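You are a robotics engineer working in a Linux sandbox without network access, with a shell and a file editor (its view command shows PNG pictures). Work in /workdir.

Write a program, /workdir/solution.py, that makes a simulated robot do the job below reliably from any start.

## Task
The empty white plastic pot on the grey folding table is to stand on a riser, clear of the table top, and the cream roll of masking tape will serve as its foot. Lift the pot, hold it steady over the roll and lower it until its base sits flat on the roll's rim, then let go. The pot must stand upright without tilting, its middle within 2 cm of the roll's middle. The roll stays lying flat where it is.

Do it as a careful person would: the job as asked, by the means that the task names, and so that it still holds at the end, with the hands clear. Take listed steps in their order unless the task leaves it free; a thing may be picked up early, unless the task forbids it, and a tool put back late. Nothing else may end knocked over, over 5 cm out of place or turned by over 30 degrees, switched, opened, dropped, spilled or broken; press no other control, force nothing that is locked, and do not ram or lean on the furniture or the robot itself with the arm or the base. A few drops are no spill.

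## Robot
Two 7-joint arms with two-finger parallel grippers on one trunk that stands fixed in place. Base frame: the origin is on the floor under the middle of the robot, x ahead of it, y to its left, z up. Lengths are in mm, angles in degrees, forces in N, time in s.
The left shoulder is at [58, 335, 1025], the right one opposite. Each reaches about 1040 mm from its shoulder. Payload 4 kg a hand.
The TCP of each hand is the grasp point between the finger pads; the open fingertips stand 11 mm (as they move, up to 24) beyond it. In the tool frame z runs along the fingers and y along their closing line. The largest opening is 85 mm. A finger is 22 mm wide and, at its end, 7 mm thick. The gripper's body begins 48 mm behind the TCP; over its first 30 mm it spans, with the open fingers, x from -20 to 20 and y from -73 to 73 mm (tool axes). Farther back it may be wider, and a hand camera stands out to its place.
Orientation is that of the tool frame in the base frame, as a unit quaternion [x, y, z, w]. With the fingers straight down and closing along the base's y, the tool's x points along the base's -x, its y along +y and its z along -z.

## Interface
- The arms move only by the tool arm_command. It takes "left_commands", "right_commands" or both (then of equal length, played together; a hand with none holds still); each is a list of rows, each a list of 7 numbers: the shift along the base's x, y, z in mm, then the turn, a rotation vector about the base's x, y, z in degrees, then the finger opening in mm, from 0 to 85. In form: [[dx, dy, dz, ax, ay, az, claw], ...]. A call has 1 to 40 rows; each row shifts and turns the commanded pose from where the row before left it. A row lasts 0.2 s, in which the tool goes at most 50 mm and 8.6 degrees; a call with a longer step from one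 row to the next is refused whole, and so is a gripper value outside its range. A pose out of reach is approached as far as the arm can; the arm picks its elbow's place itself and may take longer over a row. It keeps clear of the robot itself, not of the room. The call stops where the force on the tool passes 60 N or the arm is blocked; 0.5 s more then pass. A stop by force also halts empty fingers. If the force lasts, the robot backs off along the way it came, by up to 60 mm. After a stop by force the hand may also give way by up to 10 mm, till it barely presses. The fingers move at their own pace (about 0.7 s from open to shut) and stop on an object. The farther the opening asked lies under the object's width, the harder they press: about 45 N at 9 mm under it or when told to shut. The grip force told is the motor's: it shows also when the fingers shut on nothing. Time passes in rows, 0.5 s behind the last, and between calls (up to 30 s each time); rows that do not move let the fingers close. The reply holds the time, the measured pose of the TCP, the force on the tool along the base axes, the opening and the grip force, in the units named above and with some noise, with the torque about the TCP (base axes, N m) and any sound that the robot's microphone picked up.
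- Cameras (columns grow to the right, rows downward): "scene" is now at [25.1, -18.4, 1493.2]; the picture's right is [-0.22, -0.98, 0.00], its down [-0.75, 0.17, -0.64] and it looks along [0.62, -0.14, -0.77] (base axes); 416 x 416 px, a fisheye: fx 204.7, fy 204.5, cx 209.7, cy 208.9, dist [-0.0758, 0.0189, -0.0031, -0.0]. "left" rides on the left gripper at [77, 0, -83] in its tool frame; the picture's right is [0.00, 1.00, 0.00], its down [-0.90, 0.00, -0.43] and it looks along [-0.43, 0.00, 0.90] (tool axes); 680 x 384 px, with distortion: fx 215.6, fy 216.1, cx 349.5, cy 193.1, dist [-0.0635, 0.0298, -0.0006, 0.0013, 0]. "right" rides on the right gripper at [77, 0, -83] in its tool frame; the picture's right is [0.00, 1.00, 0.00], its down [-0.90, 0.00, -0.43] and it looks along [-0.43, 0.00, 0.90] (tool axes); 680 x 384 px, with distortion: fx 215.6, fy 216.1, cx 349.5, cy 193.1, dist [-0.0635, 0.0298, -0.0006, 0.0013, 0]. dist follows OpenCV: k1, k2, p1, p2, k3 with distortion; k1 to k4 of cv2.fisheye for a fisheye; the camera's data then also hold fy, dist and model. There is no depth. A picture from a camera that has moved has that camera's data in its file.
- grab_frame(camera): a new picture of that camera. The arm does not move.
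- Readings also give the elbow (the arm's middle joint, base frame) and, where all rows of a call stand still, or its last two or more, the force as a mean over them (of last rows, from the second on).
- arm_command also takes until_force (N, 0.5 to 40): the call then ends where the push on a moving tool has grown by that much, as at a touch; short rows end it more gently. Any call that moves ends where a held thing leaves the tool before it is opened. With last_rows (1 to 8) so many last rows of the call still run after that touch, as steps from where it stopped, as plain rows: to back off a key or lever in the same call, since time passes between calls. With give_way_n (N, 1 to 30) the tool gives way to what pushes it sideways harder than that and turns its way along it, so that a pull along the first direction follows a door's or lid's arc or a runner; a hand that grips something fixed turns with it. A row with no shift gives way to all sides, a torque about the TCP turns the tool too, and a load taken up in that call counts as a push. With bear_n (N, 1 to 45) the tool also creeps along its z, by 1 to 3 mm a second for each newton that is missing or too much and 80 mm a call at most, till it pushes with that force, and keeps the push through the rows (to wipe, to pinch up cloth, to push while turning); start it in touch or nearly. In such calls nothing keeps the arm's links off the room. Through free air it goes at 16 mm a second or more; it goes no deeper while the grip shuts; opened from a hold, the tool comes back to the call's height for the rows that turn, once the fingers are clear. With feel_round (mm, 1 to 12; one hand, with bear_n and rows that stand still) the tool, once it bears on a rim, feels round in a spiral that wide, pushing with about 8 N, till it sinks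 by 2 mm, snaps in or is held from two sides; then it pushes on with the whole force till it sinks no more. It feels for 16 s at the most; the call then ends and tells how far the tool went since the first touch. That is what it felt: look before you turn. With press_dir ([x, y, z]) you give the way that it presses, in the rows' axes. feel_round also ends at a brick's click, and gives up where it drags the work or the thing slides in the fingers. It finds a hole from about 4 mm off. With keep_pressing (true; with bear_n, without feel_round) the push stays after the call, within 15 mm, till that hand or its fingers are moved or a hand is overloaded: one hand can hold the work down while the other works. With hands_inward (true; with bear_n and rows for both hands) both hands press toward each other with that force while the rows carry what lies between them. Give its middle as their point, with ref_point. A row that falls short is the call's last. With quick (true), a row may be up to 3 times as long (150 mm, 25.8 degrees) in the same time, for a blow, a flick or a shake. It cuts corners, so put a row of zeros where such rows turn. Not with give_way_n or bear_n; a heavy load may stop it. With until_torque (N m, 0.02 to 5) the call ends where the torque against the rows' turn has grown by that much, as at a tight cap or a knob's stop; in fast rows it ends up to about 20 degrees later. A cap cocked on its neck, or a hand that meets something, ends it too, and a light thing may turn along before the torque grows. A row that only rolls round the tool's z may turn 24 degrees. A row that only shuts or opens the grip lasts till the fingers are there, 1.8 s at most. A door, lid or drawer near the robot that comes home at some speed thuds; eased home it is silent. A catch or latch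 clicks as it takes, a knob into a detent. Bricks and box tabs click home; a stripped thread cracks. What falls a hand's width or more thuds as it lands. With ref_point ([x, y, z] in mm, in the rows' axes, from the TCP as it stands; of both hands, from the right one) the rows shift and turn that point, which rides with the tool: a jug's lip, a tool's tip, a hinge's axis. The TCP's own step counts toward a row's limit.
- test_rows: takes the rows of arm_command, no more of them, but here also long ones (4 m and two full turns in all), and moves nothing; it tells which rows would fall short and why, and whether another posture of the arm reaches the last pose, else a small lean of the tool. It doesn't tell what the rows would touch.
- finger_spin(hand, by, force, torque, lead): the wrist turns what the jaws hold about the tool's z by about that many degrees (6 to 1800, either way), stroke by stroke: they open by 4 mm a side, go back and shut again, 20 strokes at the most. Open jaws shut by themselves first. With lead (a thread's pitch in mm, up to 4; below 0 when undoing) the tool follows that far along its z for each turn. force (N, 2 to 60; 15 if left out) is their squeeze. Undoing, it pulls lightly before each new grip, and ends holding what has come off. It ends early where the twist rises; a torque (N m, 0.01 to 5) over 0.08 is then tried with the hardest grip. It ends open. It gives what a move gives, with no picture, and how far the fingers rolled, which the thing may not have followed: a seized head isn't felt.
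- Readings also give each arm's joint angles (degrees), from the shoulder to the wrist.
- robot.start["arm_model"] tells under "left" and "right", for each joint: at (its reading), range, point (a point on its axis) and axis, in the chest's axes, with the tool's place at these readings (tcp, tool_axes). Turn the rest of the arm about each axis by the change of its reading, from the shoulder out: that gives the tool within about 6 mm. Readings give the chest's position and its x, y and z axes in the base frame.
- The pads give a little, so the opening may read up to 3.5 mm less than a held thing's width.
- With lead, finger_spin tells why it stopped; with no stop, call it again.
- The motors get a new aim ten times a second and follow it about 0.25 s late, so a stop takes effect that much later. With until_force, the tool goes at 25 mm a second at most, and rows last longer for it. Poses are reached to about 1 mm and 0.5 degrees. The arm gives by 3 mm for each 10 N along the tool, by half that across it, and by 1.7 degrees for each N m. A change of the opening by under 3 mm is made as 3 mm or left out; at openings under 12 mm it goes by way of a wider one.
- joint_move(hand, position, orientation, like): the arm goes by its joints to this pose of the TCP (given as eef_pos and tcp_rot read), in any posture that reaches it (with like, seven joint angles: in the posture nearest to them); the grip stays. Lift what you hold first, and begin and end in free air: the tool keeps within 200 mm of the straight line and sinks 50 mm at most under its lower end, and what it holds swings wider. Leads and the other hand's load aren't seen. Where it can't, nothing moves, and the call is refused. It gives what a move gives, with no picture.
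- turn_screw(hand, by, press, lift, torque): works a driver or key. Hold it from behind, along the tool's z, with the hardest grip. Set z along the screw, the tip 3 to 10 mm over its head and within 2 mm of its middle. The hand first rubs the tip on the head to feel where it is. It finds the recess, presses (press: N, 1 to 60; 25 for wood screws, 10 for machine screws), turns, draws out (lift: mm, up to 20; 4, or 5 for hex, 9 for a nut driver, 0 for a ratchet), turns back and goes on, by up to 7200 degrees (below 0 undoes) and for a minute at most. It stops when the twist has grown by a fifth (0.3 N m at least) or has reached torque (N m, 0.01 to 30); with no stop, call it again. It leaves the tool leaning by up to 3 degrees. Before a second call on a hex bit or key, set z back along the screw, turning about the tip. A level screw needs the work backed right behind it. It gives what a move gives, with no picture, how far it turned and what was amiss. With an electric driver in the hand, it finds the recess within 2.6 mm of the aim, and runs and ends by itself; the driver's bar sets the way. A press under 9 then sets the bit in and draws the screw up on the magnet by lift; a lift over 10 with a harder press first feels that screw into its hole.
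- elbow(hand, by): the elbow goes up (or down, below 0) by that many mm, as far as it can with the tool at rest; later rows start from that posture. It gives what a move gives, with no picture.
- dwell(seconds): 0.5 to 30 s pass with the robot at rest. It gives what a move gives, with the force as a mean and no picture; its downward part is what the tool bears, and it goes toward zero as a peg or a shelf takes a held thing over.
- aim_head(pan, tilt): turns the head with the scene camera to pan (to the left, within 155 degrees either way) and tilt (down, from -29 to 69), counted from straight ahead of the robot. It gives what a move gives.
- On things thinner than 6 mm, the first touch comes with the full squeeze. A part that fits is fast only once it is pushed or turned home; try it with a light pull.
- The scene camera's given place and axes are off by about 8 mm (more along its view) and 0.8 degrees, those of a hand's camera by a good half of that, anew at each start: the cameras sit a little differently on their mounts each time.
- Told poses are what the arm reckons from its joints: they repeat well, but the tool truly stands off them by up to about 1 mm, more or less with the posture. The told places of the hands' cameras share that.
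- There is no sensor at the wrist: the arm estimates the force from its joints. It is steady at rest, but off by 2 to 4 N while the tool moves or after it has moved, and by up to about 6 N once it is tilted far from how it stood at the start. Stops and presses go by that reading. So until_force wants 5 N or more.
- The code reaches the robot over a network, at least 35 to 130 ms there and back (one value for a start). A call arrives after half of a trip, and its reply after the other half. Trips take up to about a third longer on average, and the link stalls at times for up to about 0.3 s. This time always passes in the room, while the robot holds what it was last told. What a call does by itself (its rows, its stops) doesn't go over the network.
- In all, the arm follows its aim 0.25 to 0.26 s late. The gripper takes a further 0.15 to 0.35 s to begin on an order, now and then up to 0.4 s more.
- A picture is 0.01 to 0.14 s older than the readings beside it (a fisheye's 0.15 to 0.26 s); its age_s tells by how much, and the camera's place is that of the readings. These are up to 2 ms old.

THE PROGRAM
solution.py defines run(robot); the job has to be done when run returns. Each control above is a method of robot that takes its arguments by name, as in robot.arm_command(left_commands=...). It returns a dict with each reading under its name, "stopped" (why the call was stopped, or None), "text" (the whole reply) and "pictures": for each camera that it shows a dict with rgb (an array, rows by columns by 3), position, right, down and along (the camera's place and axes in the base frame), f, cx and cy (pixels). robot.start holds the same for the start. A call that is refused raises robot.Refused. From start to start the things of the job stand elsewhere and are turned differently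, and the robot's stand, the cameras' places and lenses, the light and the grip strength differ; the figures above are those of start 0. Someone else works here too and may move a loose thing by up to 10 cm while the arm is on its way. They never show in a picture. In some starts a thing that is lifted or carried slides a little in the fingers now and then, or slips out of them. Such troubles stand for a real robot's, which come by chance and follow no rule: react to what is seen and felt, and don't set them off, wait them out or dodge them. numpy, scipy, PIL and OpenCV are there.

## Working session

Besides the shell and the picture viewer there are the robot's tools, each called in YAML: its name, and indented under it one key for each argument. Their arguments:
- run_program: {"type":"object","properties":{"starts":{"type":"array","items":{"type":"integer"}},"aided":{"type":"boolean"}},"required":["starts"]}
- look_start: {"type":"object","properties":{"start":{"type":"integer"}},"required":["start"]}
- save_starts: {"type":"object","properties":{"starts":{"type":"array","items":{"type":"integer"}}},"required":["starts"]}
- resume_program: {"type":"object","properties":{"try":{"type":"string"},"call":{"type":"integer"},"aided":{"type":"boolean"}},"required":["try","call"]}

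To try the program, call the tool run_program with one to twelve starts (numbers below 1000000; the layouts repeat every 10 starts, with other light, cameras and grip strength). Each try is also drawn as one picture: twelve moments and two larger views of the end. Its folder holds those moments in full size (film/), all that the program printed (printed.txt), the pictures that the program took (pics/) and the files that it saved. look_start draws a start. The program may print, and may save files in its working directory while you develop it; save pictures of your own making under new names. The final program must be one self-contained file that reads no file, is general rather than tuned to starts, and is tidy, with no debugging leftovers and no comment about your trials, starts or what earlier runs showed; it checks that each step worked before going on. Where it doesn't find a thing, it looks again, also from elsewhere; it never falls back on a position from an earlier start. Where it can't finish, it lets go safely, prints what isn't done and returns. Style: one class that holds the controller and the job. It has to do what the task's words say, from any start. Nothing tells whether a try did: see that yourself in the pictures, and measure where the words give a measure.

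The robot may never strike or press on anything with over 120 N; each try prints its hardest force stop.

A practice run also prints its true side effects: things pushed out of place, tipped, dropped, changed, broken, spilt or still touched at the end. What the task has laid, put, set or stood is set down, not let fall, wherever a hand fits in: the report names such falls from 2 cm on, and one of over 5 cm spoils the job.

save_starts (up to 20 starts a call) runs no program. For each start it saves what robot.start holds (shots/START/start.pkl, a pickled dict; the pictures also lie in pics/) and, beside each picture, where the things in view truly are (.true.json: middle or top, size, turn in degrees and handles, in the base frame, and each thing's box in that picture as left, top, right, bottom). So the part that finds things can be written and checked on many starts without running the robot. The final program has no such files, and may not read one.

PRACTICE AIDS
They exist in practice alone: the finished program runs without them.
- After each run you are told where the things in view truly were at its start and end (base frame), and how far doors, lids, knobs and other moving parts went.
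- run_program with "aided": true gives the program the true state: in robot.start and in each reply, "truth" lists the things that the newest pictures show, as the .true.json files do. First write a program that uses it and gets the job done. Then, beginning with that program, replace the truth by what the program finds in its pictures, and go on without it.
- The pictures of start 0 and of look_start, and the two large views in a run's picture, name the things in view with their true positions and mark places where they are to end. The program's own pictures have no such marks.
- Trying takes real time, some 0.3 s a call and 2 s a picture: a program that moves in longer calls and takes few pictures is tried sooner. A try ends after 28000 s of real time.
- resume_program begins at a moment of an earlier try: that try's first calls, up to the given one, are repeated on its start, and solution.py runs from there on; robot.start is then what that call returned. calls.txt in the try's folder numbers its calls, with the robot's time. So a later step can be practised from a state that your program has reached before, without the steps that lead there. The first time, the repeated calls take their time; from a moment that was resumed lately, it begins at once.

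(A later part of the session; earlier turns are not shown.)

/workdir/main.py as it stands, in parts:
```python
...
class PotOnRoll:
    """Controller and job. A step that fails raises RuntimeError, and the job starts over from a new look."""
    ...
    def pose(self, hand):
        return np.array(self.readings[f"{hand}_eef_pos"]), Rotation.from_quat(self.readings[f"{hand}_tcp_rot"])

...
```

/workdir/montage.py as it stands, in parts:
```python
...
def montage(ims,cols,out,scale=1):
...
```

View /workdir/runs/015_start403/film.png

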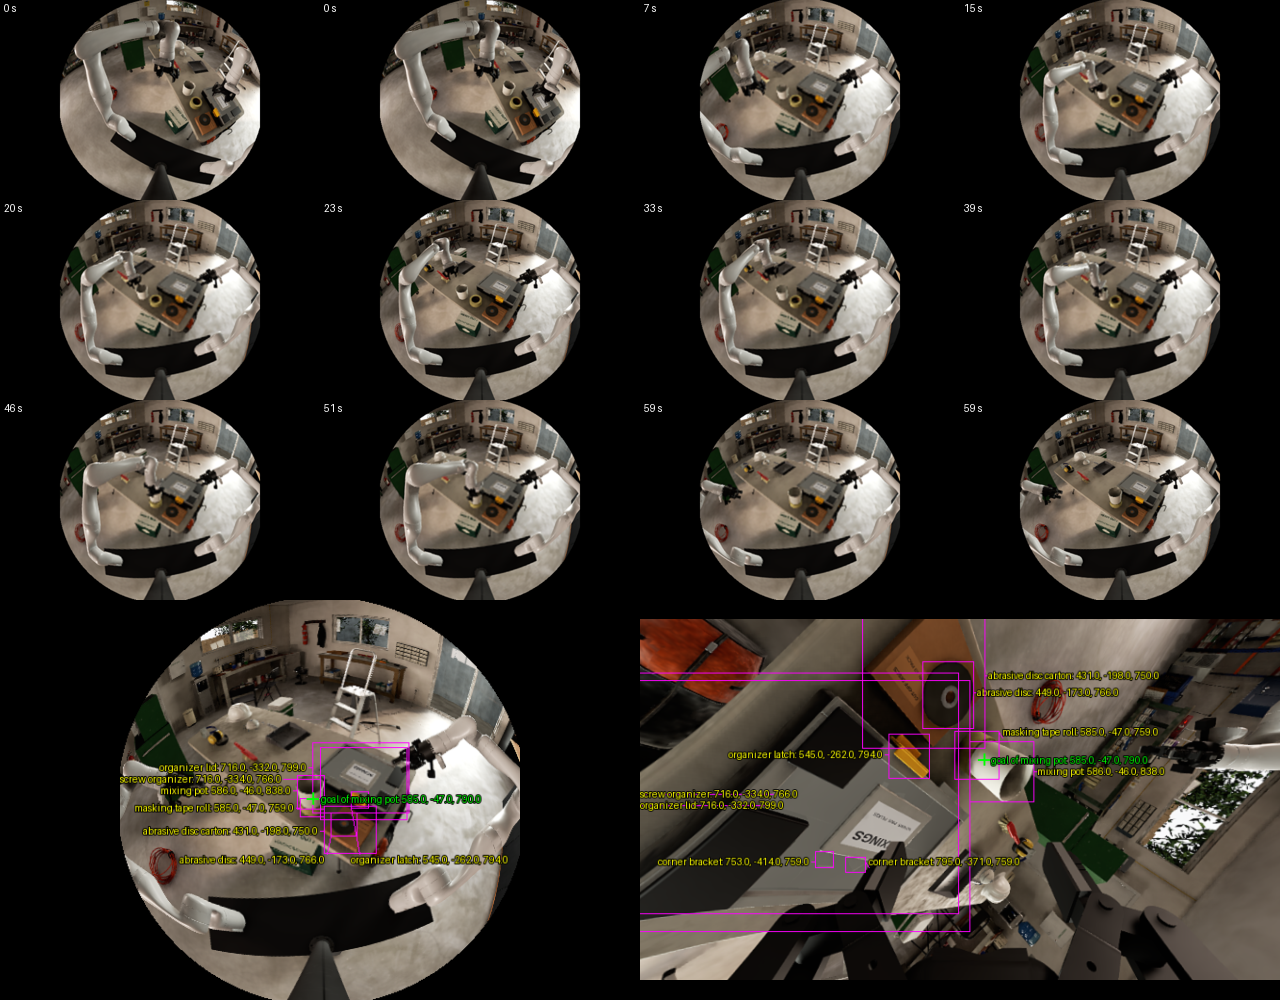

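run_program:
  starts: [500,501,502,503,504,505,506,507,508,509,510,511]

```text
start 500: the program ran to its end; ended at 32 s after 24 calls; force stops 0; side effects: none; picture: runs/016_start500/film.png
truly, at the start (base frame, mm): mixing pot middle [693.0, 71.0, 790.0], turned 135.0 degrees; masking tape roll middle [526.0, -23.0, 759.0], turned 83.0 degrees; organizer latch middle [545.0, -262.0, 794.0], turned to -0.0 degrees (shut 0.0, open 70.0); abrasive disc middle [449.0, -173.0, 766.0], turned 135.0 degrees; abrasive disc carton middle [431.0, -198.0, 750.0], turned -135.0 degrees; corner bracket middle [640.0, -301.0, 759.0], turned 149.0 degrees; wire nut middle [583.0, -357.0, 751.0], turned -177.0 degrees; corner bracket middle [682.0, -258.0, 759.0], turned 164.0 degrees; organizer lid middle [716.0, -332.0, 799.0], turned to -0.0 degrees (shut 0.0, open 110.0); driver bit middle [739.0, -201.0, 742.0], turned 135.0 degrees; screw organizer middle [716.0, -334.0, 766.0], turned -135.0 degrees; driver bit middle [781.0, -159.0, 742.0], turned 135.0 degrees; wire nut middle [696.0, -470.0, 751.0], turned 140.0 degrees; corner bracket middle [753.0, -414.0, 759.0], turned 142.0 degrees
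truly, at the end (base frame, mm): mixing pot middle [527.0, -21.0, 838.0], turned 133.0 degrees; masking tape roll middle [526.0, -23.0, 759.0], turned 83.0 degrees; organizer latch middle [545.0, -262.0, 794.0], turned to -0.0 degrees (shut 0.0, open 70.0); wire nut middle [583.0, -357.0, 751.0], turned -177.0 degrees; abrasive disc middle [449.0, -173.0, 766.0], turned 135.0 degrees; abrasive disc carton middle [431.0, -198.0, 750.0], turned -135.0 degrees; organizer lid middle [716.0, -332.0, 799.0], turned to -0.0 degrees (shut 0.0, open 110.0); corner bracket middle [640.0, -301.0, 759.0], turned 149.0 degrees; wire nut middle [654.0, -513.0, 751.0], turned -179.0 degrees; corner bracket middle [682.0, -258.0, 759.0], turned 164.0 degrees; screw organizer middle [716.0, -334.0, 766.0], turned -135.0 degrees; wire nut middle [696.0, -470.0, 751.0], turned 140.0 degrees; corner bracket middle [753.0, -414.0, 759.0], turned 142.0 degrees; corner bracket middle [795.0, -371.0, 759.0], turned -166.0 degrees
truly, parts that move: organizer latch turns from 0 (shut) to 70 (open) degrees: -0 at the start, -0 to -0 on the way, -0 at the end; organizer lid turns from 0 (shut) to 110 (open) degrees: -0 at the start, -0 to -0 on the way, -0 at the end
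Done: the pot stands on the roll, 1.2 mm off its middle.

start 501: the program ran to its end; ended at 33 s after 24 calls; force stops 0; side effects: none; picture: runs/016_start501/film.png
truly, at the start (base frame, mm): mixing pot middle [693.0, 0.0, 790.0], turned 135.0 degrees; masking tape roll middle [583.0, -166.0, 759.0], turned 26.0 degrees; abrasive disc middle [449.0, -244.0, 766.0], turned 135.0 degrees; abrasive disc carton middle [431.0, -269.0, 750.0], turned -135.0 degrees; organizer latch middle [545.0, -333.0, 794.0], turned to -0.0 degrees (shut 0.0, open 70.0); wire nut middle [583.0, -428.0, 751.0], turned -177.0 degrees; corner bracket middle [640.0, -371.0, 759.0], turned 149.0 degrees; corner bracket middle [682.0, -329.0, 759.0], turned 164.0 degrees
truly, at the end (base frame, mm): mixing pot middle [584.0, -165.0, 838.0], turned 142.0 degrees; masking tape roll middle [583.0, -166.0, 759.0], turned 26.0 degrees; organizer latch middle [545.0, -333.0, 794.0], turned to -0.0 degrees (shut 0.0, open 70.0); abrasive disc middle [449.0, -244.0, 766.0], turned 135.0 degrees; wire nut middle [583.0, -428.0, 751.0], turned -177.0 degrees; abrasive disc carton middle [431.0, -269.0, 750.0], turned -135.0 degrees; corner bracket middle [640.0, -371.0, 759.0], turned 149.0 degrees; organizer lid middle [716.0, -403.0, 799.0], turned to -0.0 degrees (shut 0.0, open 110.0); corner bracket middle [682.0, -329.0, 759.0], turned 164.0 degrees; screw organizer middle [716.0, -404.0, 766.0], turned -135.0 degrees; wire nut middle [654.0, -583.0, 751.0], turned -179.0 degrees; wire nut middle [696.0, -541.0, 751.0], turned 140.0 degrees; driver bit middle [739.0, -272.0, 742.0], turned 135.0 degrees; corner bracket middle [753.0, -484.0, 759.0],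 turned 142.0 degrees
truly, parts that move: organizer latch turns from 0 (shut) to 70 (open) degrees: -0 at the start, -0 to -0 on the way, -0 at the end; organizer lid turns from 0 (shut) to 110 (open) degrees: -0 at the start, -0 to -0 on the way, -0 at the end
Done: the pot stands on the roll, 0.7 mm off its middle.

start 502: the program ran to its end; ended at 34 s after 24 calls; force stops 0; side effects: none; picture: runs/016_start502/film.png
truly, at the start (base frame, mm): mixing pot middle [658.0, 106.0, 790.0], turned 135.0 degrees; masking tape roll middle [549.0, -25.0, 759.0], turned 114.0 degrees; organizer latch middle [510.0, -227.0, 794.0], turned to -0.0 degrees (shut 0.0, open 70.0); abrasive disc middle [414.0, -138.0, 766.0], turned 135.0 degrees; abrasive disc carton middle [396.0, -163.0, 750.0], turned -135.0 degrees; wire nut middle [548.0, -322.0, 751.0], turned -177.0 degrees; corner bracket middle [605.0, -265.0, 759.0], turned 149.0 degrees; organizer lid middle [681.0, -297.0, 799.0], turned to -0.0 degrees (shut 0.0, open 110.0); corner bracket middle [647.0, -223.0, 759.0], turned 164.0 degrees; screw organizer middle [680.0, -298.0, 766.0], turned -135.0 degrees
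truly, at the end (base frame, mm): mixing pot middle [550.0, -22.0, 838.0], turned 140.0 degrees; masking tape roll middle [549.0, -25.0, 759.0], turned 114.0 degrees; organizer latch middle [510.0, -227.0, 794.0], turned to -0.0 degrees (shut 0.0, open 70.0); wire nut middle [548.0, -322.0, 751.0], turned -177.0 degrees; organizer lid middle [681.0, -297.0, 799.0], turned to -0.0 degrees (shut 0.0, open 110.0); corner bracket middle [605.0, -265.0, 759.0], turned 149.0 degrees; wire nut middle [619.0, -477.0, 751.0], turned -179.0 degrees; abrasive disc middle [414.0, -138.0, 766.0], turned 135.0 degrees; abrasive disc carton middle [396.0, -163.0, 750.0], turned -135.0 degrees; screw organizer middle [680.0, -298.0, 766.0], turned -135.0 degrees; corner bracket middle [647.0, -223.0, 759.0], turned 164.0 degrees; corner bracket middle [718.0, -378.0, 759.0], turned 142.0 degrees; corner bracket middle [760.0, -336.0, 759.0], turned -166.0 degrees
truly, parts that move: organizer latch turns from 0 (shut) to 70 (open) degrees: -0 at the start, -0 to -0 on the way, -0 at the end; organizer lid turns from 0 (shut) to 110 (open) degrees: -0 at the start, -0 to -0 on the way, -0 at the end
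Done: the pot stands on the roll, 2.5 mm off its middle.

start 503: the program ran to its end; ended at 31 s after 24 calls; force stops 0; side effects: none; picture: runs/016_start503/film.png
truly, at the start (base frame, mm): mixing pot middle [693.0, 71.0, 790.0], turned 135.0 degrees; masking tape roll middle [585.0, -47.0, 759.0], turned -41.0 degrees; abrasive disc middle [449.0, -173.0, 766.0], turned 135.0 degrees; organizer latch middle [545.0, -262.0, 794.0], turned to -0.0 degrees (shut 0.0, open 70.0); abrasive disc carton middle [431.0, -198.0, 750.0], turned -135.0 degrees; wire nut middle [583.0, -357.0, 751.0], turned -177.0 degrees; corner bracket middle [640.0, -301.0, 759.0], turned 149.0 degrees; corner bracket middle [682.0, -258.0, 759.0], turned 164.0 degrees; organizer lid middle [716.0, -332.0, 799.0], turned to -0.0 degrees (shut 0.0, open 110.0)
truly, at the end (base frame, mm): mixing pot middle [585.0, -49.0, 838.0], turned 127.0 degrees; masking tape roll middle [585.0, -47.0, 759.0], turned -41.0 degrees; organizer latch middle [545.0, -262.0, 794.0], turned to -0.0 degrees (shut 0.0, open 70.0); wire nut middle [583.0, -357.0, 751.0], turned -177.0 degrees; abrasive disc middle [449.0, -173.0, 766.0], turned 135.0 degrees; abrasive disc carton middle [431.0, -198.0, 750.0], turned -135.0 degrees; organizer lid middle [716.0, -332.0, 799.0], turned to -0.0 degrees (shut 0.0, open 110.0); corner bracket middle [640.0, -301.0, 759.0], turned 149.0 degrees; wire nut middle [654.0, -513.0, 751.0], turned -179.0 degrees; corner bracket middle [682.0, -258.0, 759.0], turned 164.0 degrees; screw organizer middle [716.0, -334.0, 766.0], turned -135.0 degrees; corner bracket middle [753.0, -414.0, 759.0], turned 142.0 degrees; corner bracket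 middle [795.0, -371.0, 759.0], turned -166.0 degrees
truly, parts that move: organizer latch turns from 0 (shut) to 70 (open) degrees: -0 at the start, -0 to -0 on the way, -0 at the end; organizer lid turns from 0 (shut) to 110 (open) degrees: -0 at the start, -0 to -0 on the way, -0 at the end
Done: the pot stands on the roll, 2.4 mm off its middle.

start 504: the program ran to its end; ended at 38 s after 32 calls; force stops 0; side effects: none; picture: runs/016_start504/film.png
truly, at the start (base frame, mm): mixing pot middle [658.0, 35.0, 790.0], turned 135.0 degrees; masking tape roll middle [538.0, -84.0, 759.0], turned 144.0 degrees; organizer latch middle [510.0, -297.0, 794.0], turned to -0.0 degrees (shut 0.0, open 70.0); abrasive disc middle [414.0, -209.0, 766.0], turned 135.0 degrees; abrasive disc carton middle [396.0, -233.0, 750.0], turned -135.0 degrees; corner bracket middle [647.0, -293.0, 759.0], turned 164.0 degrees; corner bracket middle [605.0, -336.0, 759.0], turned 149.0 degrees; organizer lid middle [681.0, -368.0, 799.0], turned to -0.0 degrees (shut 0.0, open 110.0); wire nut middle [548.0, -392.0, 751.0], turned -177.0 degrees; driver bit middle [746.0, -194.0, 742.0], turned 135.0 degrees; screw organizer middle [680.0, -369.0, 766.0], turned -135.0 degrees; corner bracket middle [718.0, -449.0, 759.0], turned 142.0 degrees
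truly, at the end (base frame, mm): mixing pot middle [538.0, -84.0, 838.0], turned 140.0 degrees; masking tape roll middle [538.0, -84.0, 759.0], turned 144.0 degrees; organizer latch middle [510.0, -297.0, 794.0], turned to -0.0 degrees (shut 0.0, open 70.0); wire nut middle [548.0, -392.0, 751.0], turned -177.0 degrees; organizer lid middle [681.0, -368.0, 799.0], turned to -0.0 degrees (shut 0.0, open 110.0); abrasive disc middle [414.0, -209.0, 766.0], turned 135.0 degrees; corner bracket middle [605.0, -336.0, 759.0], turned 149.0 degrees; abrasive disc carton middle [396.0, -233.0, 750.0], turned -135.0 degrees; corner bracket middle [647.0, -293.0, 759.0], turned 164.0 degrees; screw organizer middle [680.0, -369.0, 766.0], turned -135.0 degrees; wire nut middle [619.0, -548.0, 751.0], turned -179.0 degrees; wire nut middle [661.0, -506.0, 751.0], turned 140.0 degrees; corner bracket middle [718.0, -449.0, 759.0], turned 142.0 degrees; driver bit middle [703.0, -237.0, 742.0], turned 135.0 degrees; corner bracket middle [760.0, -407.0, 759.0], turned -166.0 degrees; driver bit middle [746.0, -194.0, 742.0], turned 135.0 degrees
truly, parts that move: organizer latch turns from 0 (shut) to 70 (open) degrees: -0 at the start, -0 to -0 on the way, -0 at the end; organizer lid turns from 0 (shut) to 110 (open) degrees: -0 at the start, -0 to -0 on the way, -0 at the end
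Done: the pot stands on the roll, 1.8 mm off its middle.

start 505: the program ran to its end; ended at 40 s after 32 calls; force stops 0; side effects: none; picture: runs/016_start505/film.png
truly, at the start (base frame, mm): mixing pot middle [693.0, 71.0, 790.0], turned 135.0 degrees; masking tape roll middle [546.0, 6.0, 759.0], turned 81.0 degrees; organizer latch middle [545.0, -262.0, 794.0], turned to -0.0 degrees (shut 0.0, open 70.0); abrasive disc middle [449.0, -173.0, 766.0], turned 135.0 degrees; abrasive disc carton middle [431.0, -198.0, 750.0], turned -135.0 degrees; wire nut middle [583.0, -357.0, 751.0], turned -177.0 degrees; corner bracket middle [640.0, -301.0, 759.0], turned 149.0 degrees; organizer lid middle [716.0, -332.0, 799.0], turned to -0.0 degrees (shut 0.0, open 110.0); corner bracket middle [682.0, -258.0, 759.0], turned 164.0 degrees; screw organizer middle [716.0, -334.0, 766.0], turned -135.0 degrees; driver bit middle [781.0, -159.0, 742.0], turned 135.0 degrees; wire nut middle [696.0, -470.0, 751.0], turned 140.0 degrees; wire nut middle [654.0, -513.0, 751.0], turned -179.0 degrees; corner bracket middle [795.0, -371.0, 759.0], turned -166.0 degrees
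truly, at the end (base frame, mm): mixing pot middle [548.0, 4.0, 838.0], turned 128.0 degrees; masking tape roll middle [546.0, 6.0, 759.0], turned 81.0 degrees; organizer latch middle [545.0, -262.0, 794.0], turned to -0.0 degrees (shut 0.0, open 70.0); abrasive disc middle [449.0, -173.0, 766.0], turned 135.0 degrees; abrasive disc carton middle [431.0, -198.0, 750.0], turned -135.0 degrees; organizer lid middle [716.0, -332.0, 799.0], turned to -0.0 degrees (shut 0.0, open 110.0); corner bracket middle [640.0, -301.0, 759.0], turned 149.0 degrees; corner bracket middle [682.0, -258.0, 759.0], turned 164.0 degrees; screw organizer middle [716.0, -334.0, 766.0], turned -135.0 degrees; corner bracket middle [753.0, -414.0, 759.0], turned 142.0 degrees; driver bit middle [739.0, -201.0, 742.0], turned 135.0 degrees
truly, parts that move: organizer latch turns from 0 (shut) to 70 (open) degrees: -0 at the start, -0 to -0 on the way, -0 at the end; organizer lid turns from 0 (shut) to 110 (open) degrees: -0 at the start, -0 to -0 on the way, -0 at the end
Done: the pot stands on the roll, 2.3 mm off its middle.

start 506: the program ran to its end; ended at 38 s after 30 calls; force stops 0; side effects: none; picture: runs/016_start506/film.png
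truly, at the start (base frame, mm): mixing pot middle [728.0, 35.0, 790.0], turned 135.0 degrees; masking tape roll middle [599.0, -103.0, 759.0], turned -81.0 degrees; organizer latch middle [580.0, -297.0, 794.0], turned to -0.0 degrees (shut 0.0, open 70.0); abrasive disc middle [484.0, -209.0, 766.0], turned 135.0 degrees; abrasive disc carton middle [467.0, -233.0, 750.0], turned -135.0 degrees; wire nut middle [619.0, -392.0, 751.0], turned -177.0 degrees; corner bracket middle [675.0, -336.0, 759.0], turned 149.0 degrees; organizer lid middle [751.0, -368.0, 799.0], turned to -0.0 degrees (shut 0.0, open 110.0); corner bracket middle [718.0, -293.0, 759.0], turned 164.0 degrees; screw organizer middle [751.0, -369.0, 766.0], turned -135.0 degrees
truly, at the end (base frame, mm): mixing pot middle [601.0, -103.0, 838.0], turned 128.0 degrees; masking tape roll middle [599.0, -103.0, 759.0], turned -81.0 degrees; organizer latch middle [580.0, -297.0, 794.0], turned to -0.0 degrees (shut 0.0, open 70.0); abrasive disc middle [484.0, -209.0, 766.0], turned 135.0 degrees; abrasive disc carton middle [467.0, -233.0, 750.0], turned -135.0 degrees; corner bracket middle [675.0, -336.0, 759.0], turned 149.0 degrees; organizer lid middle [751.0, -368.0, 799.0], turned to -0.0 degrees (shut 0.0, open 110.0); corner bracket middle [718.0, -293.0, 759.0], turned 164.0 degrees; screw organizer middle [751.0, -369.0, 766.0], turned -135.0 degrees; corner bracket middle [788.0, -449.0, 759.0], turned 142.0 degrees
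truly, parts that move: organizer latch turns from 0 (shut) to 70 (open) degrees: -0 at the start, -0 to -0 on the way, -0 at the end; organizer lid turns from 0 (shut) to 110 (open) degrees: -0 at the start, -0 to -0 on the way, -0 at the end
Done: the pot stands on the roll, 2.3 mm off its middle.

start 507: the program ran to its end; ended at 31 s after 24 calls; force stops 0; side effects: none; picture: runs/016_start507/film.png
truly, at the start (base frame, mm): mixing pot middle [693.0, 71.0, 790.0], turned 135.0 degrees; masking tape roll middle [528.0, -26.0, 759.0], turned -179.0 degrees; organizer latch middle [545.0, -262.0, 794.0], turned to -0.0 degrees (shut 0.0, open 70.0); abrasive disc middle [449.0, -173.0, 766.0], turned 135.0 degrees; abrasive disc carton middle [431.0, -198.0, 750.0], turned -135.0 degrees; wire nut middle [583.0, -357.0, 751.0], turned -177.0 degrees; corner bracket middle [640.0, -301.0, 759.0], turned 149.0 degrees; organizer lid middle [716.0, -332.0, 799.0], turned to -0.0 degrees (shut 0.0, open 110.0); corner bracket middle [682.0, -258.0, 759.0], turned 164.0 degrees; driver bit middle [739.0, -201.0, 742.0], turned 135.0 degrees; screw organizer middle [716.0, -334.0, 766.0], turned -135.0 degrees; driver bit middle [781.0, -159.0, 742.0], turned 135.0 degrees; wire nut middle [696.0, -470.0, 751.0], turned 140.0 degrees; corner bracket middle [795.0, -371.0, 759.0], turned -166.0 degrees
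truly, at the end (base frame, mm): mixing pot middle [531.0, -29.0, 838.0], turned 122.0 degrees; masking tape roll middle [528.0, -26.0, 759.0], turned -179.0 degrees; organizer latch middle [545.0, -262.0, 794.0], turned to -0.0 degrees (shut 0.0, open 70.0); wire nut middle [583.0, -357.0, 751.0], turned -177.0 degrees; abrasive disc middle [449.0, -173.0, 766.0], turned 135.0 degrees; abrasive disc carton middle [431.0, -198.0, 750.0], turned -135.0 degrees; organizer lid middle [716.0, -332.0, 799.0], turned to -0.0 degrees (shut 0.0, open 110.0); corner bracket middle [640.0, -301.0, 759.0], turned 149.0 degrees; corner bracket middle [682.0, -258.0, 759.0], turned 164.0 degrees; wire nut middle [654.0, -513.0, 751.0], turned -179.0 degrees; screw organizer middle [716.0, -334.0, 766.0], turned -135.0 degrees; wire nut middle [696.0, -470.0, 751.0], turned 140.0 degrees; corner bracket middle [753.0, -414.0, 759.0], turned 142.0 degrees
truly, parts that move: organizer latch turns from 0 (shut) to 70 (open) degrees: -0 at the start, -0 to -0 on the way, -0 at the end; organizer lid turns from 0 (shut) to 110 (open) degrees: -0 at the start, -0 to -0 on the way, -0 at the end
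Done: the pot stands on the roll, 3.7 mm off its middle.

start 508: the program ran to its end; ended at 50 s after 119 calls; force stops 0; side effects: none; picture: runs/016_start508/film.png
truly, at the start (base frame, mm): mixing pot middle [728.0, 106.0, 790.0], turned 135.0 degrees; masking tape roll middle [598.0, -8.0, 759.0], turned -61.0 degrees; abrasive disc middle [484.0, -138.0, 766.0], turned 135.0 degrees; abrasive disc carton middle [467.0, -163.0, 750.0], turned -135.0 degrees; organizer latch middle [580.0, -227.0, 794.0], turned to -0.0 degrees (shut 0.0, open 70.0); wire nut middle [619.0, -322.0, 751.0], turned -177.0 degrees; corner bracket middle [675.0, -265.0, 759.0], turned 149.0 degrees; corner bracket middle [718.0, -223.0, 759.0], turned 164.0 degrees
truly, at the end (base frame, mm): mixing pot middle [599.0, -8.0, 838.0], turned 137.0 degrees; masking tape roll middle [598.0, -8.0, 759.0], turned -61.0 degrees; organizer latch middle [580.0, -227.0, 794.0], turned to -0.0 degrees (shut 0.0, open 70.0); abrasive disc carton middle [467.0, -163.0, 750.0], turned -135.0 degrees; abrasive disc middle [484.0, -138.0, 766.0], turned 135.0 degrees; organizer lid middle [751.0, -297.0, 799.0], turned to -0.0 degrees (shut 0.0, open 110.0); screw organizer middle [751.0, -298.0, 766.0], turned -135.0 degrees; corner bracket middle [788.0, -378.0, 759.0], turned 142.0 degrees
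truly, parts that move: organizer latch turns from 0 (shut) to 70 (open) degrees: -0 at the start, -0 to -0 on the way, -0 at the end; organizer lid turns from 0 (shut) to 110 (open) degrees: -0 at the start, -0 to -0 on the way, -0 at the end
Done: the pot stands on the roll, 0.5 mm off its middle.

start 509: the program ran to its end; ended at 32 s after 24 calls; force stops 0; side effects: none; picture: runs/016_start509/film.png
truly, at the start (base frame, mm): mixing pot middle [728.0, 35.0, 790.0], turned 135.0 degrees; masking tape roll middle [619.0, -101.0, 759.0], turned 47.0 degrees; organizer latch middle [580.0, -297.0, 794.0], turned to -0.0 degrees (shut 0.0, open 70.0); abrasive disc middle [484.0, -209.0, 766.0], turned 135.0 degrees; abrasive disc carton middle [467.0, -233.0, 750.0], turned -135.0 degrees; wire nut middle [619.0, -392.0, 751.0], turned -177.0 degrees; corner bracket middle [675.0, -336.0, 759.0], turned 149.0 degrees; organizer lid middle [751.0, -368.0, 799.0], turned to -0.0 degrees (shut 0.0, open 110.0); corner bracket middle [718.0, -293.0, 759.0], turned 164.0 degrees; screw organizer middle [751.0, -369.0, 766.0], turned -135.0 degrees
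truly, at the end (base frame, mm): mixing pot middle [620.0, -100.0, 838.0], turned 128.0 degrees; masking tape roll middle [619.0, -101.0, 759.0], turned 47.0 degrees; organizer latch middle [580.0, -297.0, 794.0], turned to -0.0 degrees (shut 0.0, open 70.0); abrasive disc middle [484.0, -209.0, 766.0], turned 135.0 degrees; abrasive disc carton middle [467.0, -233.0, 750.0], turned -135.0 degrees; corner bracket middle [675.0, -336.0, 759.0], turned 149.0 degrees; organizer lid middle [751.0, -368.0, 799.0], turned to -0.0 degrees (shut 0.0, open 110.0); corner bracket middle [718.0, -293.0, 759.0], turned 164.0 degrees; screw organizer middle [751.0, -369.0, 766.0], turned -135.0 degrees; corner bracket middle [788.0, -449.0, 759.0], turned 142.0 degrees
truly, parts that move: organizer latch turns from 0 (shut) to 70 (open) degrees: -0 at the start, -0 to -0 on the way, -0 at the end; organizer lid turns from 0 (shut) to 110 (open) degrees: -0 at the start, -0 to -0 on the way, -0 at the end
Done: the pot stands on the roll, 0.6 mm off its middle.

start 510: the program ran to its end; ended at 33 s after 24 calls; force stops 0; side effects: none; picture: runs/016_start510/film.png
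truly, at the start (base frame, mm): mixing pot middle [693.0, 71.0, 790.0], turned 135.0 degrees; masking tape roll middle [526.0, -23.0, 759.0], turned 83.0 degrees; abrasive disc middle [449.0, -173.0, 766.0], turned 135.0 degrees; organizer latch middle [545.0, -262.0, 794.0], turned to -0.0 degrees (shut 0.0, open 70.0); abrasive disc carton middle [431.0, -198.0, 750.0], turned -135.0 degrees; wire nut middle [583.0, -357.0, 751.0], turned -177.0 degrees; corner bracket middle [640.0, -301.0, 759.0], turned 149.0 degrees; corner bracket middle [682.0, -258.0, 759.0], turned 164.0 degrees; organizer lid middle [716.0, -332.0, 799.0], turned to -0.0 degrees (shut 0.0, open 110.0)
truly, at the end (base frame, mm): mixing pot middle [528.0, -24.0, 838.0], turned 127.0 degrees; masking tape roll middle [526.0, -23.0, 759.0], turned 83.0 degrees; organizer latch middle [545.0, -262.0, 794.0], turned to -0.0 degrees (shut 0.0, open 70.0); abrasive disc middle [449.0, -173.0, 766.0], turned 135.0 degrees; abrasive disc carton middle [431.0, -198.0, 750.0], turned -135.0 degrees; corner bracket middle [640.0, -301.0, 759.0], turned 149.0 degrees; organizer lid middle [716.0, -332.0, 799.0], turned to -0.0 degrees (shut 0.0, open 110.0); wire nut middle [654.0, -513.0, 751.0], turned -179.0 degrees; corner bracket middle [682.0, -258.0, 759.0], turned 164.0 degrees; screw organizer middle [716.0, -334.0, 766.0], turned -135.0 degrees; wire nut middle [696.0, -470.0, 751.0], turned 140.0 degrees; corner bracket middle [753.0, -414.0, 759.0], turned 142.0 degrees
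truly, parts that move: organizer latch turns from 0 (shut) to 70 (open) degrees: -0 at the start, -0 to -0 on the way, -0 at the end; organizer lid turns from 0 (shut) to 110 (open) degrees: -0 at the start, -0 to -0 on the way, -0 at the end
Done: the pot stands on the roll, 1.5 mm off its middle.

start 511: the program ran to its end; ended at 31 s after 24 calls; force stops 0; side effects: none; picture: runs/016_start511/film.png
truly, at the start (base frame, mm): mixing pot middle [693.0, 0.0, 790.0], turned 135.0 degrees; masking tape roll middle [583.0, -166.0, 759.0], turned 26.0 degrees; abrasive disc middle [449.0, -244.0, 766.0], turned 135.0 degrees; abrasive disc carton middle [431.0, -269.0, 750.0], turned -135.0 degrees; organizer latch middle [545.0, -333.0, 794.0], turned to -0.0 degrees (shut 0.0, open 70.0); wire nut middle [583.0, -428.0, 751.0], turned -177.0 degrees; corner bracket middle [640.0, -371.0, 759.0], turned 149.0 degrees; corner bracket middle [682.0, -329.0, 759.0], turned 164.0 degrees
truly, at the end (base frame, mm): mixing pot middle [584.0, -164.0, 838.0], turned 128.0 degrees; masking tape roll middle [583.0, -166.0, 759.0], turned 26.0 degrees; organizer latch middle [545.0, -333.0, 794.0], turned to -0.0 degrees (shut 0.0, open 70.0); abrasive disc middle [449.0, -244.0, 766.0], turned 135.0 degrees; abrasive disc carton middle [431.0, -269.0, 750.0], turned -135.0 degrees; corner bracket middle [640.0, -371.0, 759.0], turned 149.0 degrees; organizer lid middle [716.0, -403.0, 799.0], turned to -0.0 degrees (shut 0.0, open 110.0); corner bracket middle [682.0, -329.0, 759.0], turned 164.0 degrees; screw organizer middle [716.0, -404.0, 766.0], turned -135.0 degrees; corner bracket middle [753.0, -484.0, 759.0], turned 142.0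 degrees; corner bracket middle [795.0, -442.0, 759.0], turned -166.0 degrees
truly, parts that move: organizer latch turns from 0 (shut) to 70 (open) degrees: -0 at the start, -0 to -0 on the way, -0 at the end; organizer lid turns from 0 (shut) to 110 (open) degrees: -0 at the start, -0 to -0 on the way, -0 at the end
Done: the pot stands on the roll, 2.3 mm off its middle.
```

```bash
cd /workdir && cat runs/016_start508/calls.txt | awk '{printf "%s %s %s | ", $1,$2,$4} END{print ""}'; ls runs/016_start508/pics | grep png; for s in 504 505 506; do echo $s; cat runs/016_start$s/calls.txt | awk '{printf "%s %s %s | ", $1,$2,$4} END{print ""}'; done; cat montage.py
```

```text
1 0.1 grab_frame | 2 0.1 grab_frame | 3 0.2 grab_frame | 4 2.9 aim_head | 5 6.7 arm_command | 6 6.8 test_rows | 7 6.8 test_rows | 8 6.8 test_rows | 9 6.9 test_rows | 10 6.9 test_rows | 11 7.0 test_rows | 12 7.0 test_rows | 13 7.1 test_rows | 14 7.1 test_rows | 15 10.6 arm_command | 16 10.6 grab_frame | 17 11.9 arm_command | 18 12.0 grab_frame | 19 14.0 arm_command | 20 14.2 test_rows | 21 14.3 test_rows | 22 14.3 test_rows | 23 14.4 test_rows | 24 14.4 test_rows | 25 14.4 test_rows | 26 14.5 test_rows | 27 14.5 test_rows | 28 14.6 test_rows | 29 14.6 test_rows | 30 14.7 test_rows | 31 14.7 test_rows | 32 14.7 test_rows | 33 14.8 test_rows | 34 14.8 test_rows | 35 14.9 test_rows | 36 14.9 test_rows | 37 14.9 test_rows | 38 15.0 test_rows | 39 15.0 test_rows | 40 15.1 test_rows | 41 15.1 test_rows | 42 15.2 test_rows | 43 15.2 test_rows | 44 15.2 test_rows | 45 15.3 test_rows | 46 15.3 test_rows | 47 15.4 test_rows | 48 15.4 test_rows | 49 15.4 test_rows | 50 15.5 test_rows | 51 15.5 test_rows | 52 15.6 test_rows | 53 15.6 test_rows | 54 15.7 test_rows | 55 15.7 test_rows | 56 15.7 test_rows | 57 15.8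 test_rows | 58 15.8 test_rows | 59 15.8 test_rows | 60 15.9 test_rows | 61 15.9 test_rows | 62 16.0 test_rows | 63 16.1 test_rows | 64 16.1 test_rows | 65 16.1 test_rows | 66 16.2 test_rows | 67 16.2 test_rows | 68 16.3 test_rows | 69 16.3 test_rows | 70 16.4 test_rows | 71 16.4 test_rows | 72 16.4 test_rows | 73 16.5 test_rows | 74 16.5 test_rows | 75 16.6 test_rows | 76 16.6 test_rows | 77 16.7 test_rows | 78 16.7 test_rows | 79 16.7 test_rows | 80 16.8 test_rows | 81 16.8 test_rows | 82 16.9 test_rows | 83 16.9 test_rows | 84 16.9 test_rows | 85 17.0 test_rows | 86 17.0 test_rows | 87 17.1 test_rows | 88 17.1 test_rows | 89 17.1 test_rows | 90 17.2 test_rows | 91 17.2 test_rows | 92 17.3 test_rows | 93 17.3 test_rows | 94 17.4 test_rows | 95 17.4 test_rows | 96 17.4 test_rows | 97 17.5 test_rows | 98 17.5 test_rows | 99 17.6 test_rows | 100 21.1 arm_command | 101 21.1 test_rows | 102 25.6 arm_command | 103 25.7 grab_frame | 104 27.7 arm_command | 105 27.8 grab_frame | 106 31.2 arm_command | 107 32.6 arm_command | 108 34.1 arm_command | 109 34.2 grab_frame | 110 34.6 test_rows | 111 37.3 arm_command | 112 37.3 grab_frame | 113 40.7 arm_command | 114 40.7 grab_frame | 115 42.4 arm_command | 116 44.6 arm_command | 117 45.5 arm_command | 118 45.5 grab_frame | 119 50.4 arm_command | 
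000_left.png
000_right.png
000_scene.png
001_scene.png
002_left.png
003_right.png
017_left.png
020_left.png
107_right.png
109_right.png
114_right.png
118_right.png
120_right.png
125_right.png
504
1 0.1 grab_frame | 2 0.1 grab_frame | 3 0.3 grab_frame | 4 3.0 aim_head | 5 5.8 arm_command | 6 5.8 test_rows | 7 8.2 arm_command | 8 8.2 grab_frame | 9 9.7 arm_command | 10 9.8 grab_frame | 11 11.0 arm_command | 12 11.3 test_rows | 13 12.7 arm_command | 14 12.7 grab_frame | 15 14.0 arm_command | 16 14.0 grab_frame | 17 15.5 arm_command | 18 15.6 grab_frame | 19 19.1 arm_command | 20 20.7 arm_command | 21 22.2 arm_command | 22 22.3 grab_frame | 23 22.7 test_rows | 24 25.5 arm_command | 25 25.5 grab_frame | 26 29.1 arm_command | 27 29.1 grab_frame | 28 30.8 arm_command | 29 33.0 arm_command | 30 34.0 arm_command | 31 34.0 grab_frame | 32 37.8 arm_command | 
505
1 0.1 grab_frame | 2 0.2 grab_frame | 3 0.3 grab_frame | 4 2.9 aim_head | 5 5.2 arm_command | 6 5.3 test_rows | 7 8.3 arm_command | 8 8.4 grab_frame | 9 9.7 arm_command | 10 9.8 grab_frame | 11 11.1 arm_command | 12 11.3 test_rows | 13 13.4 arm_command | 14 13.5 grab_frame | 15 14.8 arm_command | 16 14.9 grab_frame | 17 16.2 arm_command | 18 16.2 grab_frame | 19 19.8 arm_command | 20 21.5 arm_command | 21 23.1 arm_command | 22 23.2 grab_frame | 23 23.6 test_rows | 24 27.2 arm_command | 25 27.3 grab_frame | 26 30.8 arm_command | 27 30.8 grab_frame | 28 32.6 arm_command | 29 34.7 arm_command | 30 35.7 arm_command | 31 35.8 grab_frame | 32 39.8 arm_command | 
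506
1 0.1 grab_frame | 2 0.1 grab_frame | 3 0.2 grab_frame | 4 2.9 aim_head | 5 5.6 arm_command | 6 5.7 test_rows | 7 9.2 arm_command | 8 9.2 grab_frame | 9 10.6 arm_command | 10 10.6 grab_frame | 11 11.9 arm_command | 12 12.1 test_rows | 13 14.0 arm_command | 14 14.1 grab_frame | 15 15.4 arm_command | 16 15.4 grab_frame | 17 18.9 arm_command | 18 20.3 arm_command | 19 21.9 arm_command | 20 21.9 grab_frame | 21 22.4 test_rows | 22 24.7 arm_command | 23 24.8 grab_frame | 24 28.6 arm_command | 25 28.6 grab_frame | 26 30.4 arm_command | 27 32.5 arm_command | 28 33.5 arm_command | 29 33.5 grab_frame | 30 38.5 arm_command | 
import sys,cv2,numpy as np
def montage(ims,cols,out,scale=1):
    h=max(i.shape[0] for i in ims); w=max(i.shape[1] for i in ims)
    rows=(len(ims)+cols-1)//cols
    M=np.zeros((rows*h,cols*w,3),np.uint8)
    for k,i in enumerate(ims):
        if i.ndim==2: i=np.dstack([i]*3)
        M[k//cols*h:k//cols*h+i.shape[0],k%cols*w:k%cols*w+i.shape[1]]=i
    if scale!=1: M=cv2.resize(M,None,fx=scale,fy=scale,interpolation=cv2.INTER_CUBIC if scale>1 else cv2.INTER_AREA)
    cv2.imwrite(out,M)
```

View /workdir/runs/016_start508/film.png

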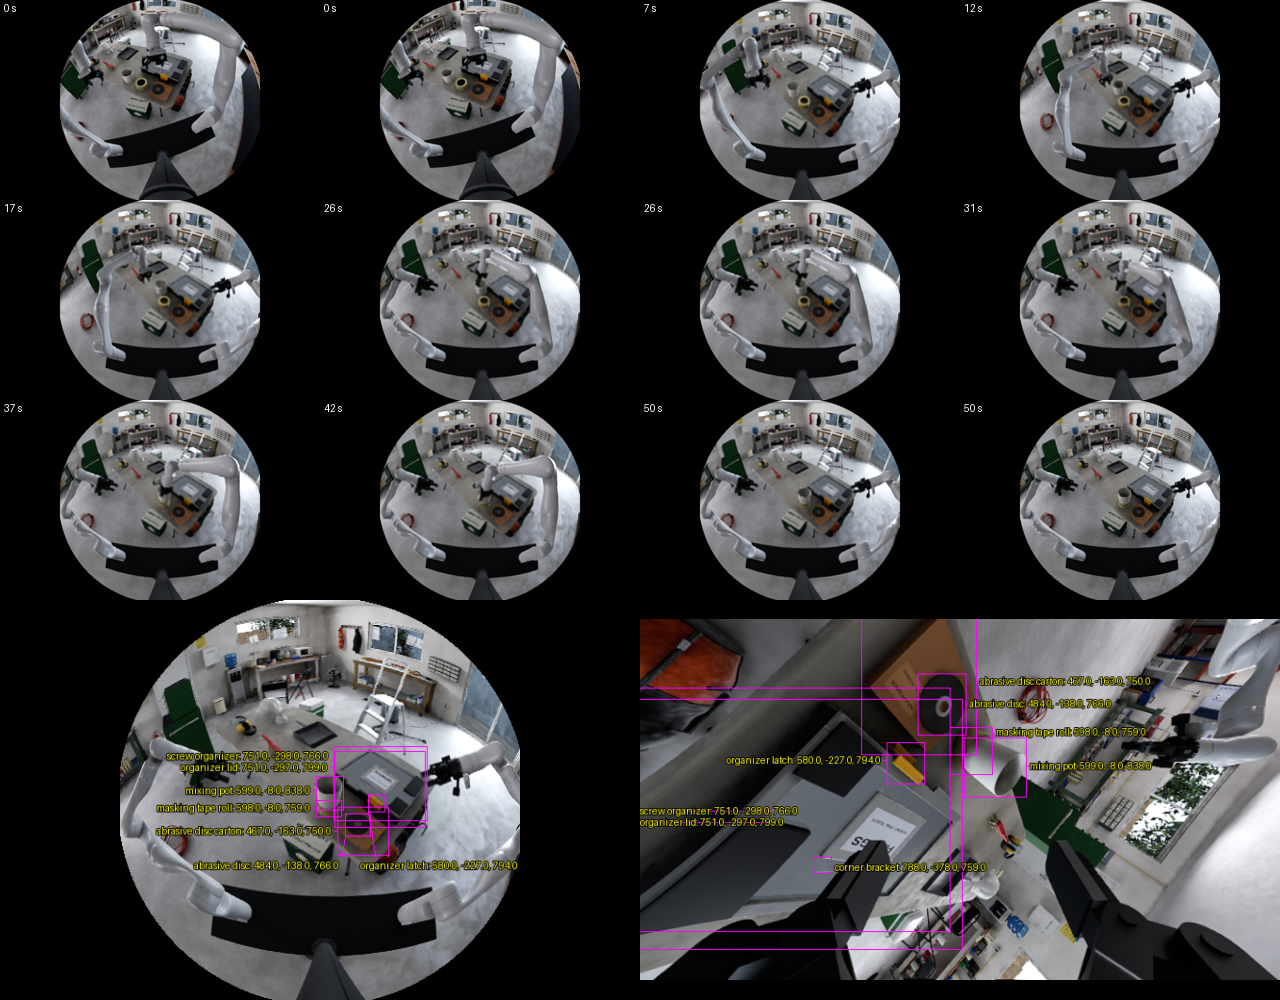

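```bash
cd /workdir && python3 -c "
import cv2
from montage import montage
d='runs/016_start508/pics/'
montage([cv2.imread(d+n+'.png') for n in ['017_left','020_left','107_right','109_right']],2,'m508.png')
" && cat > probe_tail.py <<'EOF'


def run(robot):
    job = PotOnRoll(robot)
    original = robot.test_rows
    class R:
        def __getattr__(self, name):
            return getattr(robot, name)
        def test_rows(self, **k):
            r = original(**k)
            R.n += 1
            if R.n <= 3 or 10 <= R.n <= 14:
                hand = list(k)[0].split('_')[0]
                print(R.n, hand, np.round(job.pose(hand)[0]), job.readings[f'{hand}_joint angles'], np.round(job.pot[0]))
                print(np.round(np.array(list(k.values())[0])).tolist())
                print(r['text'][:700])
            return r
    R.n = 0
    job.robot = R()
    print(robot.start['arm_model']['left']['range'])
    job.run()
EOF
cat main.py probe_tail.py > solution.py
```

```text
(no output)
```

View /workdir/m508.png

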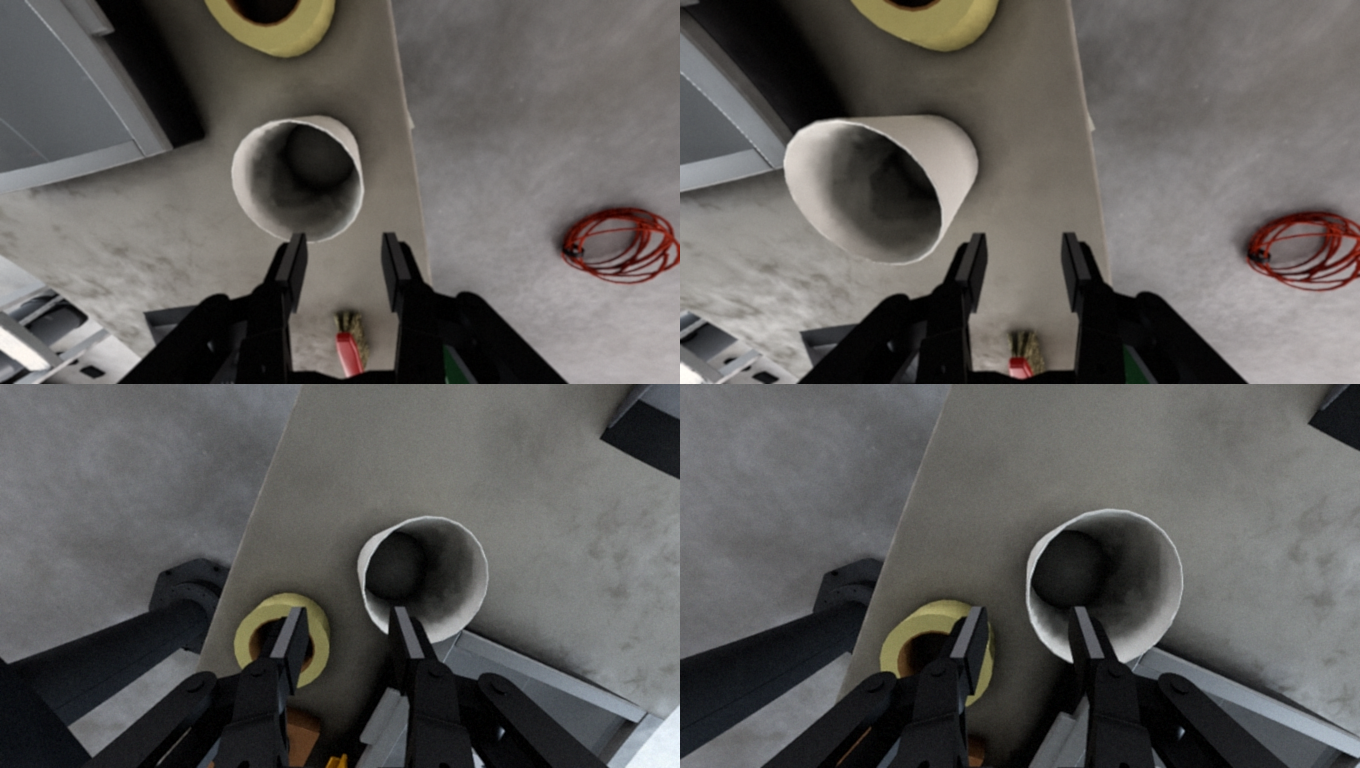

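run_program:
  starts: [508]
  aided: true

```text
start 508: the program ran to its end; ended at 144 s after 187 calls; force stops 0; side effects: none; picture: runs/017_start508/film.png
truly, at the start (base frame, mm): mixing pot middle [728.0, 106.0, 790.0], turned 135.0 degrees; masking tape roll middle [598.0, -8.0, 759.0], turned -61.0 degrees; abrasive disc middle [484.0, -138.0, 766.0], turned 135.0 degrees; abrasive disc carton middle [467.0, -163.0, 750.0], turned -135.0 degrees; organizer latch middle [580.0, -227.0, 794.0], turned to -0.0 degrees (shut 0.0, open 70.0); wire nut middle [619.0, -322.0, 751.0], turned -177.0 degrees; corner bracket middle [675.0, -265.0, 759.0], turned 149.0 degrees; corner bracket middle [718.0, -223.0, 759.0], turned 164.0 degrees
truly, at the end (base frame, mm): mixing pot middle [599.0, -8.0, 838.0], turned 157.0 degrees; masking tape roll middle [598.0, -8.0, 759.0], turned -61.0 degrees; organizer latch middle [580.0, -227.0, 794.0], turned to -0.0 degrees (shut 0.0, open 70.0); wire nut middle [619.0, -322.0, 751.0], turned -177.0 degrees; abrasive disc carton middle [467.0, -163.0, 750.0], turned -135.0 degrees; abrasive disc middle [484.0, -138.0, 766.0], turned 135.0 degrees; corner bracket middle [675.0, -265.0, 759.0], turned 149.0 degrees; organizer lid middle [751.0, -297.0, 799.0], turned to -0.0 degrees (shut 0.0, open 110.0); wire nut middle [732.0, -435.0, 751.0], turned 140.0 degrees; screw organizer middle [751.0, -298.0, 766.0], turned -135.0 degrees; corner bracket middle [718.0, -223.0, 759.0], turned 164.0 degrees; corner bracket middle [788.0, -378.0, 759.0], turned 142.0 degrees
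truly, parts that move: organizer latch turns from 0 (shut) to 70 (open) degrees: -0 at the start, -0 to -0 on the way, -0 at the end; organizer lid turns from 0 (shut) to 110 (open) degrees: -0 at the start, -0 to -0 on the way, -0 at the end
-0.0, -0.0, 0.0, 85.0], [-140.0, -109.0, -0.0, 0.0, -0.0, 0.0, 85.0]]
left hand would fall short: row 6 (row 6: joint 1 at its end (1 is at the shoulder); short by 6.0 mm and 0.0 degrees; another posture of the arm reaches the last pose)
3 left [ 465.  281. 1087.] [136.2, -44.7, 78.0, 85.3, 44.7, 101.7, 128.5] [743.  96. 731.]
[[229.0, -144.0, -159.0, -4.0, -2.0, 50.0, 85.0], [7.0, -6.0, -110.0, 0.0, 0.0, 0.0, 85.0], [0.0, 0.0, 77.0, 0.0, 0.0, 0.0, 85.0], [0.0, 0.0, 0.0, -0.0, -0.0, -0.0, 85.0], [-140.0, -109.0, -0.0, 0.0, 0.0, 0.0, 85.0]]
left hand would fall short: row 5 (row 5: joint 1 at its end (1 is at the shoulder); short by 30.0 mm and 0.0 degrees; another posture of the arm reaches the last pose)
10 left [707. 155. 906.] [172.2, -68.4, 105.3, 47.1, 62.1, 89.7, 112.9] [738. 110. 817.]
[[-133.0, -120.0, 0.0, 1.0, -0.0, -0.0, 0.0]]
left hand would fall short: row 1 (row 1: joint 1 at its end (1 is at the shoulder); short by 18.0 mm and 0.0 degrees; another posture of the arm reaches the last pose)
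11 left [707. 155. 906.] [172.2, -68.4, 105.3, 47.1, 62.1, 89.7, 112.9] [738. 110. 817.]
[[-116.0, -112.0, 0.0, 1.0, -0.0, -20.0, 0.0]]
left hand would fall short: row 1 (row 1: joint 1 at its end (1 is at the shoulder); short by 12.0 mm and 2.0 degrees; another posture of the arm reaches the last pose)
12 left [707. 155. 906.] [172.2, -68.4, 105.3, 47.1, 62.1, 89.7, 112.9] [738. 110. 817.]
[[-146.0, -133.0, 0.0, 1.0, 0.0, 20.0, 0.0]]
left hand would fall short: row 1 (row 1: joint 1 at its end (1 is at the shoulder); short by 38.0 mm and 4.0 degrees; another posture of the arm reaches the last pose)
13 left [707. 155. 906.] [172.2, -68.4, 105.3, 47.1, 62.1, 89.7, 112.9] [738. 110. 817.]
[[-98.0, -110.0, 0.0, 1.0, -1.0, -40.0, 0.0]]
left hand would fall short: row 1 (row 1: joint 1 at its end (1 is at the shoulder); short by 34.0 mm and 9.0 degrees; another posture of the arm reaches the last pose)
14 left [707. 155. 906.] [172.2, -68.4, 105.3, 47.1, 62.1, 89.7, 112.9] [738. 110. 817.]
[[-154.0, -150.0, 0.0, 1.0, 0.0, 40.0, 0.0]]
left hand would fall short: row 1 (row 1: joint 1 at its end (1 is at the shoulder); short by 77.0 mm and 14.0 degrees; another posture of the arm reaches the last pose)
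Setback: this grip does not reach the place.
Setback: this grip does not reach the place.
Setback: the hand did not get to the pot.
Setback: this slanted grip hides the roll, so the pot has to be taken anew.
Done: the pot stands on the roll, 1.0 mm off its middle.
```

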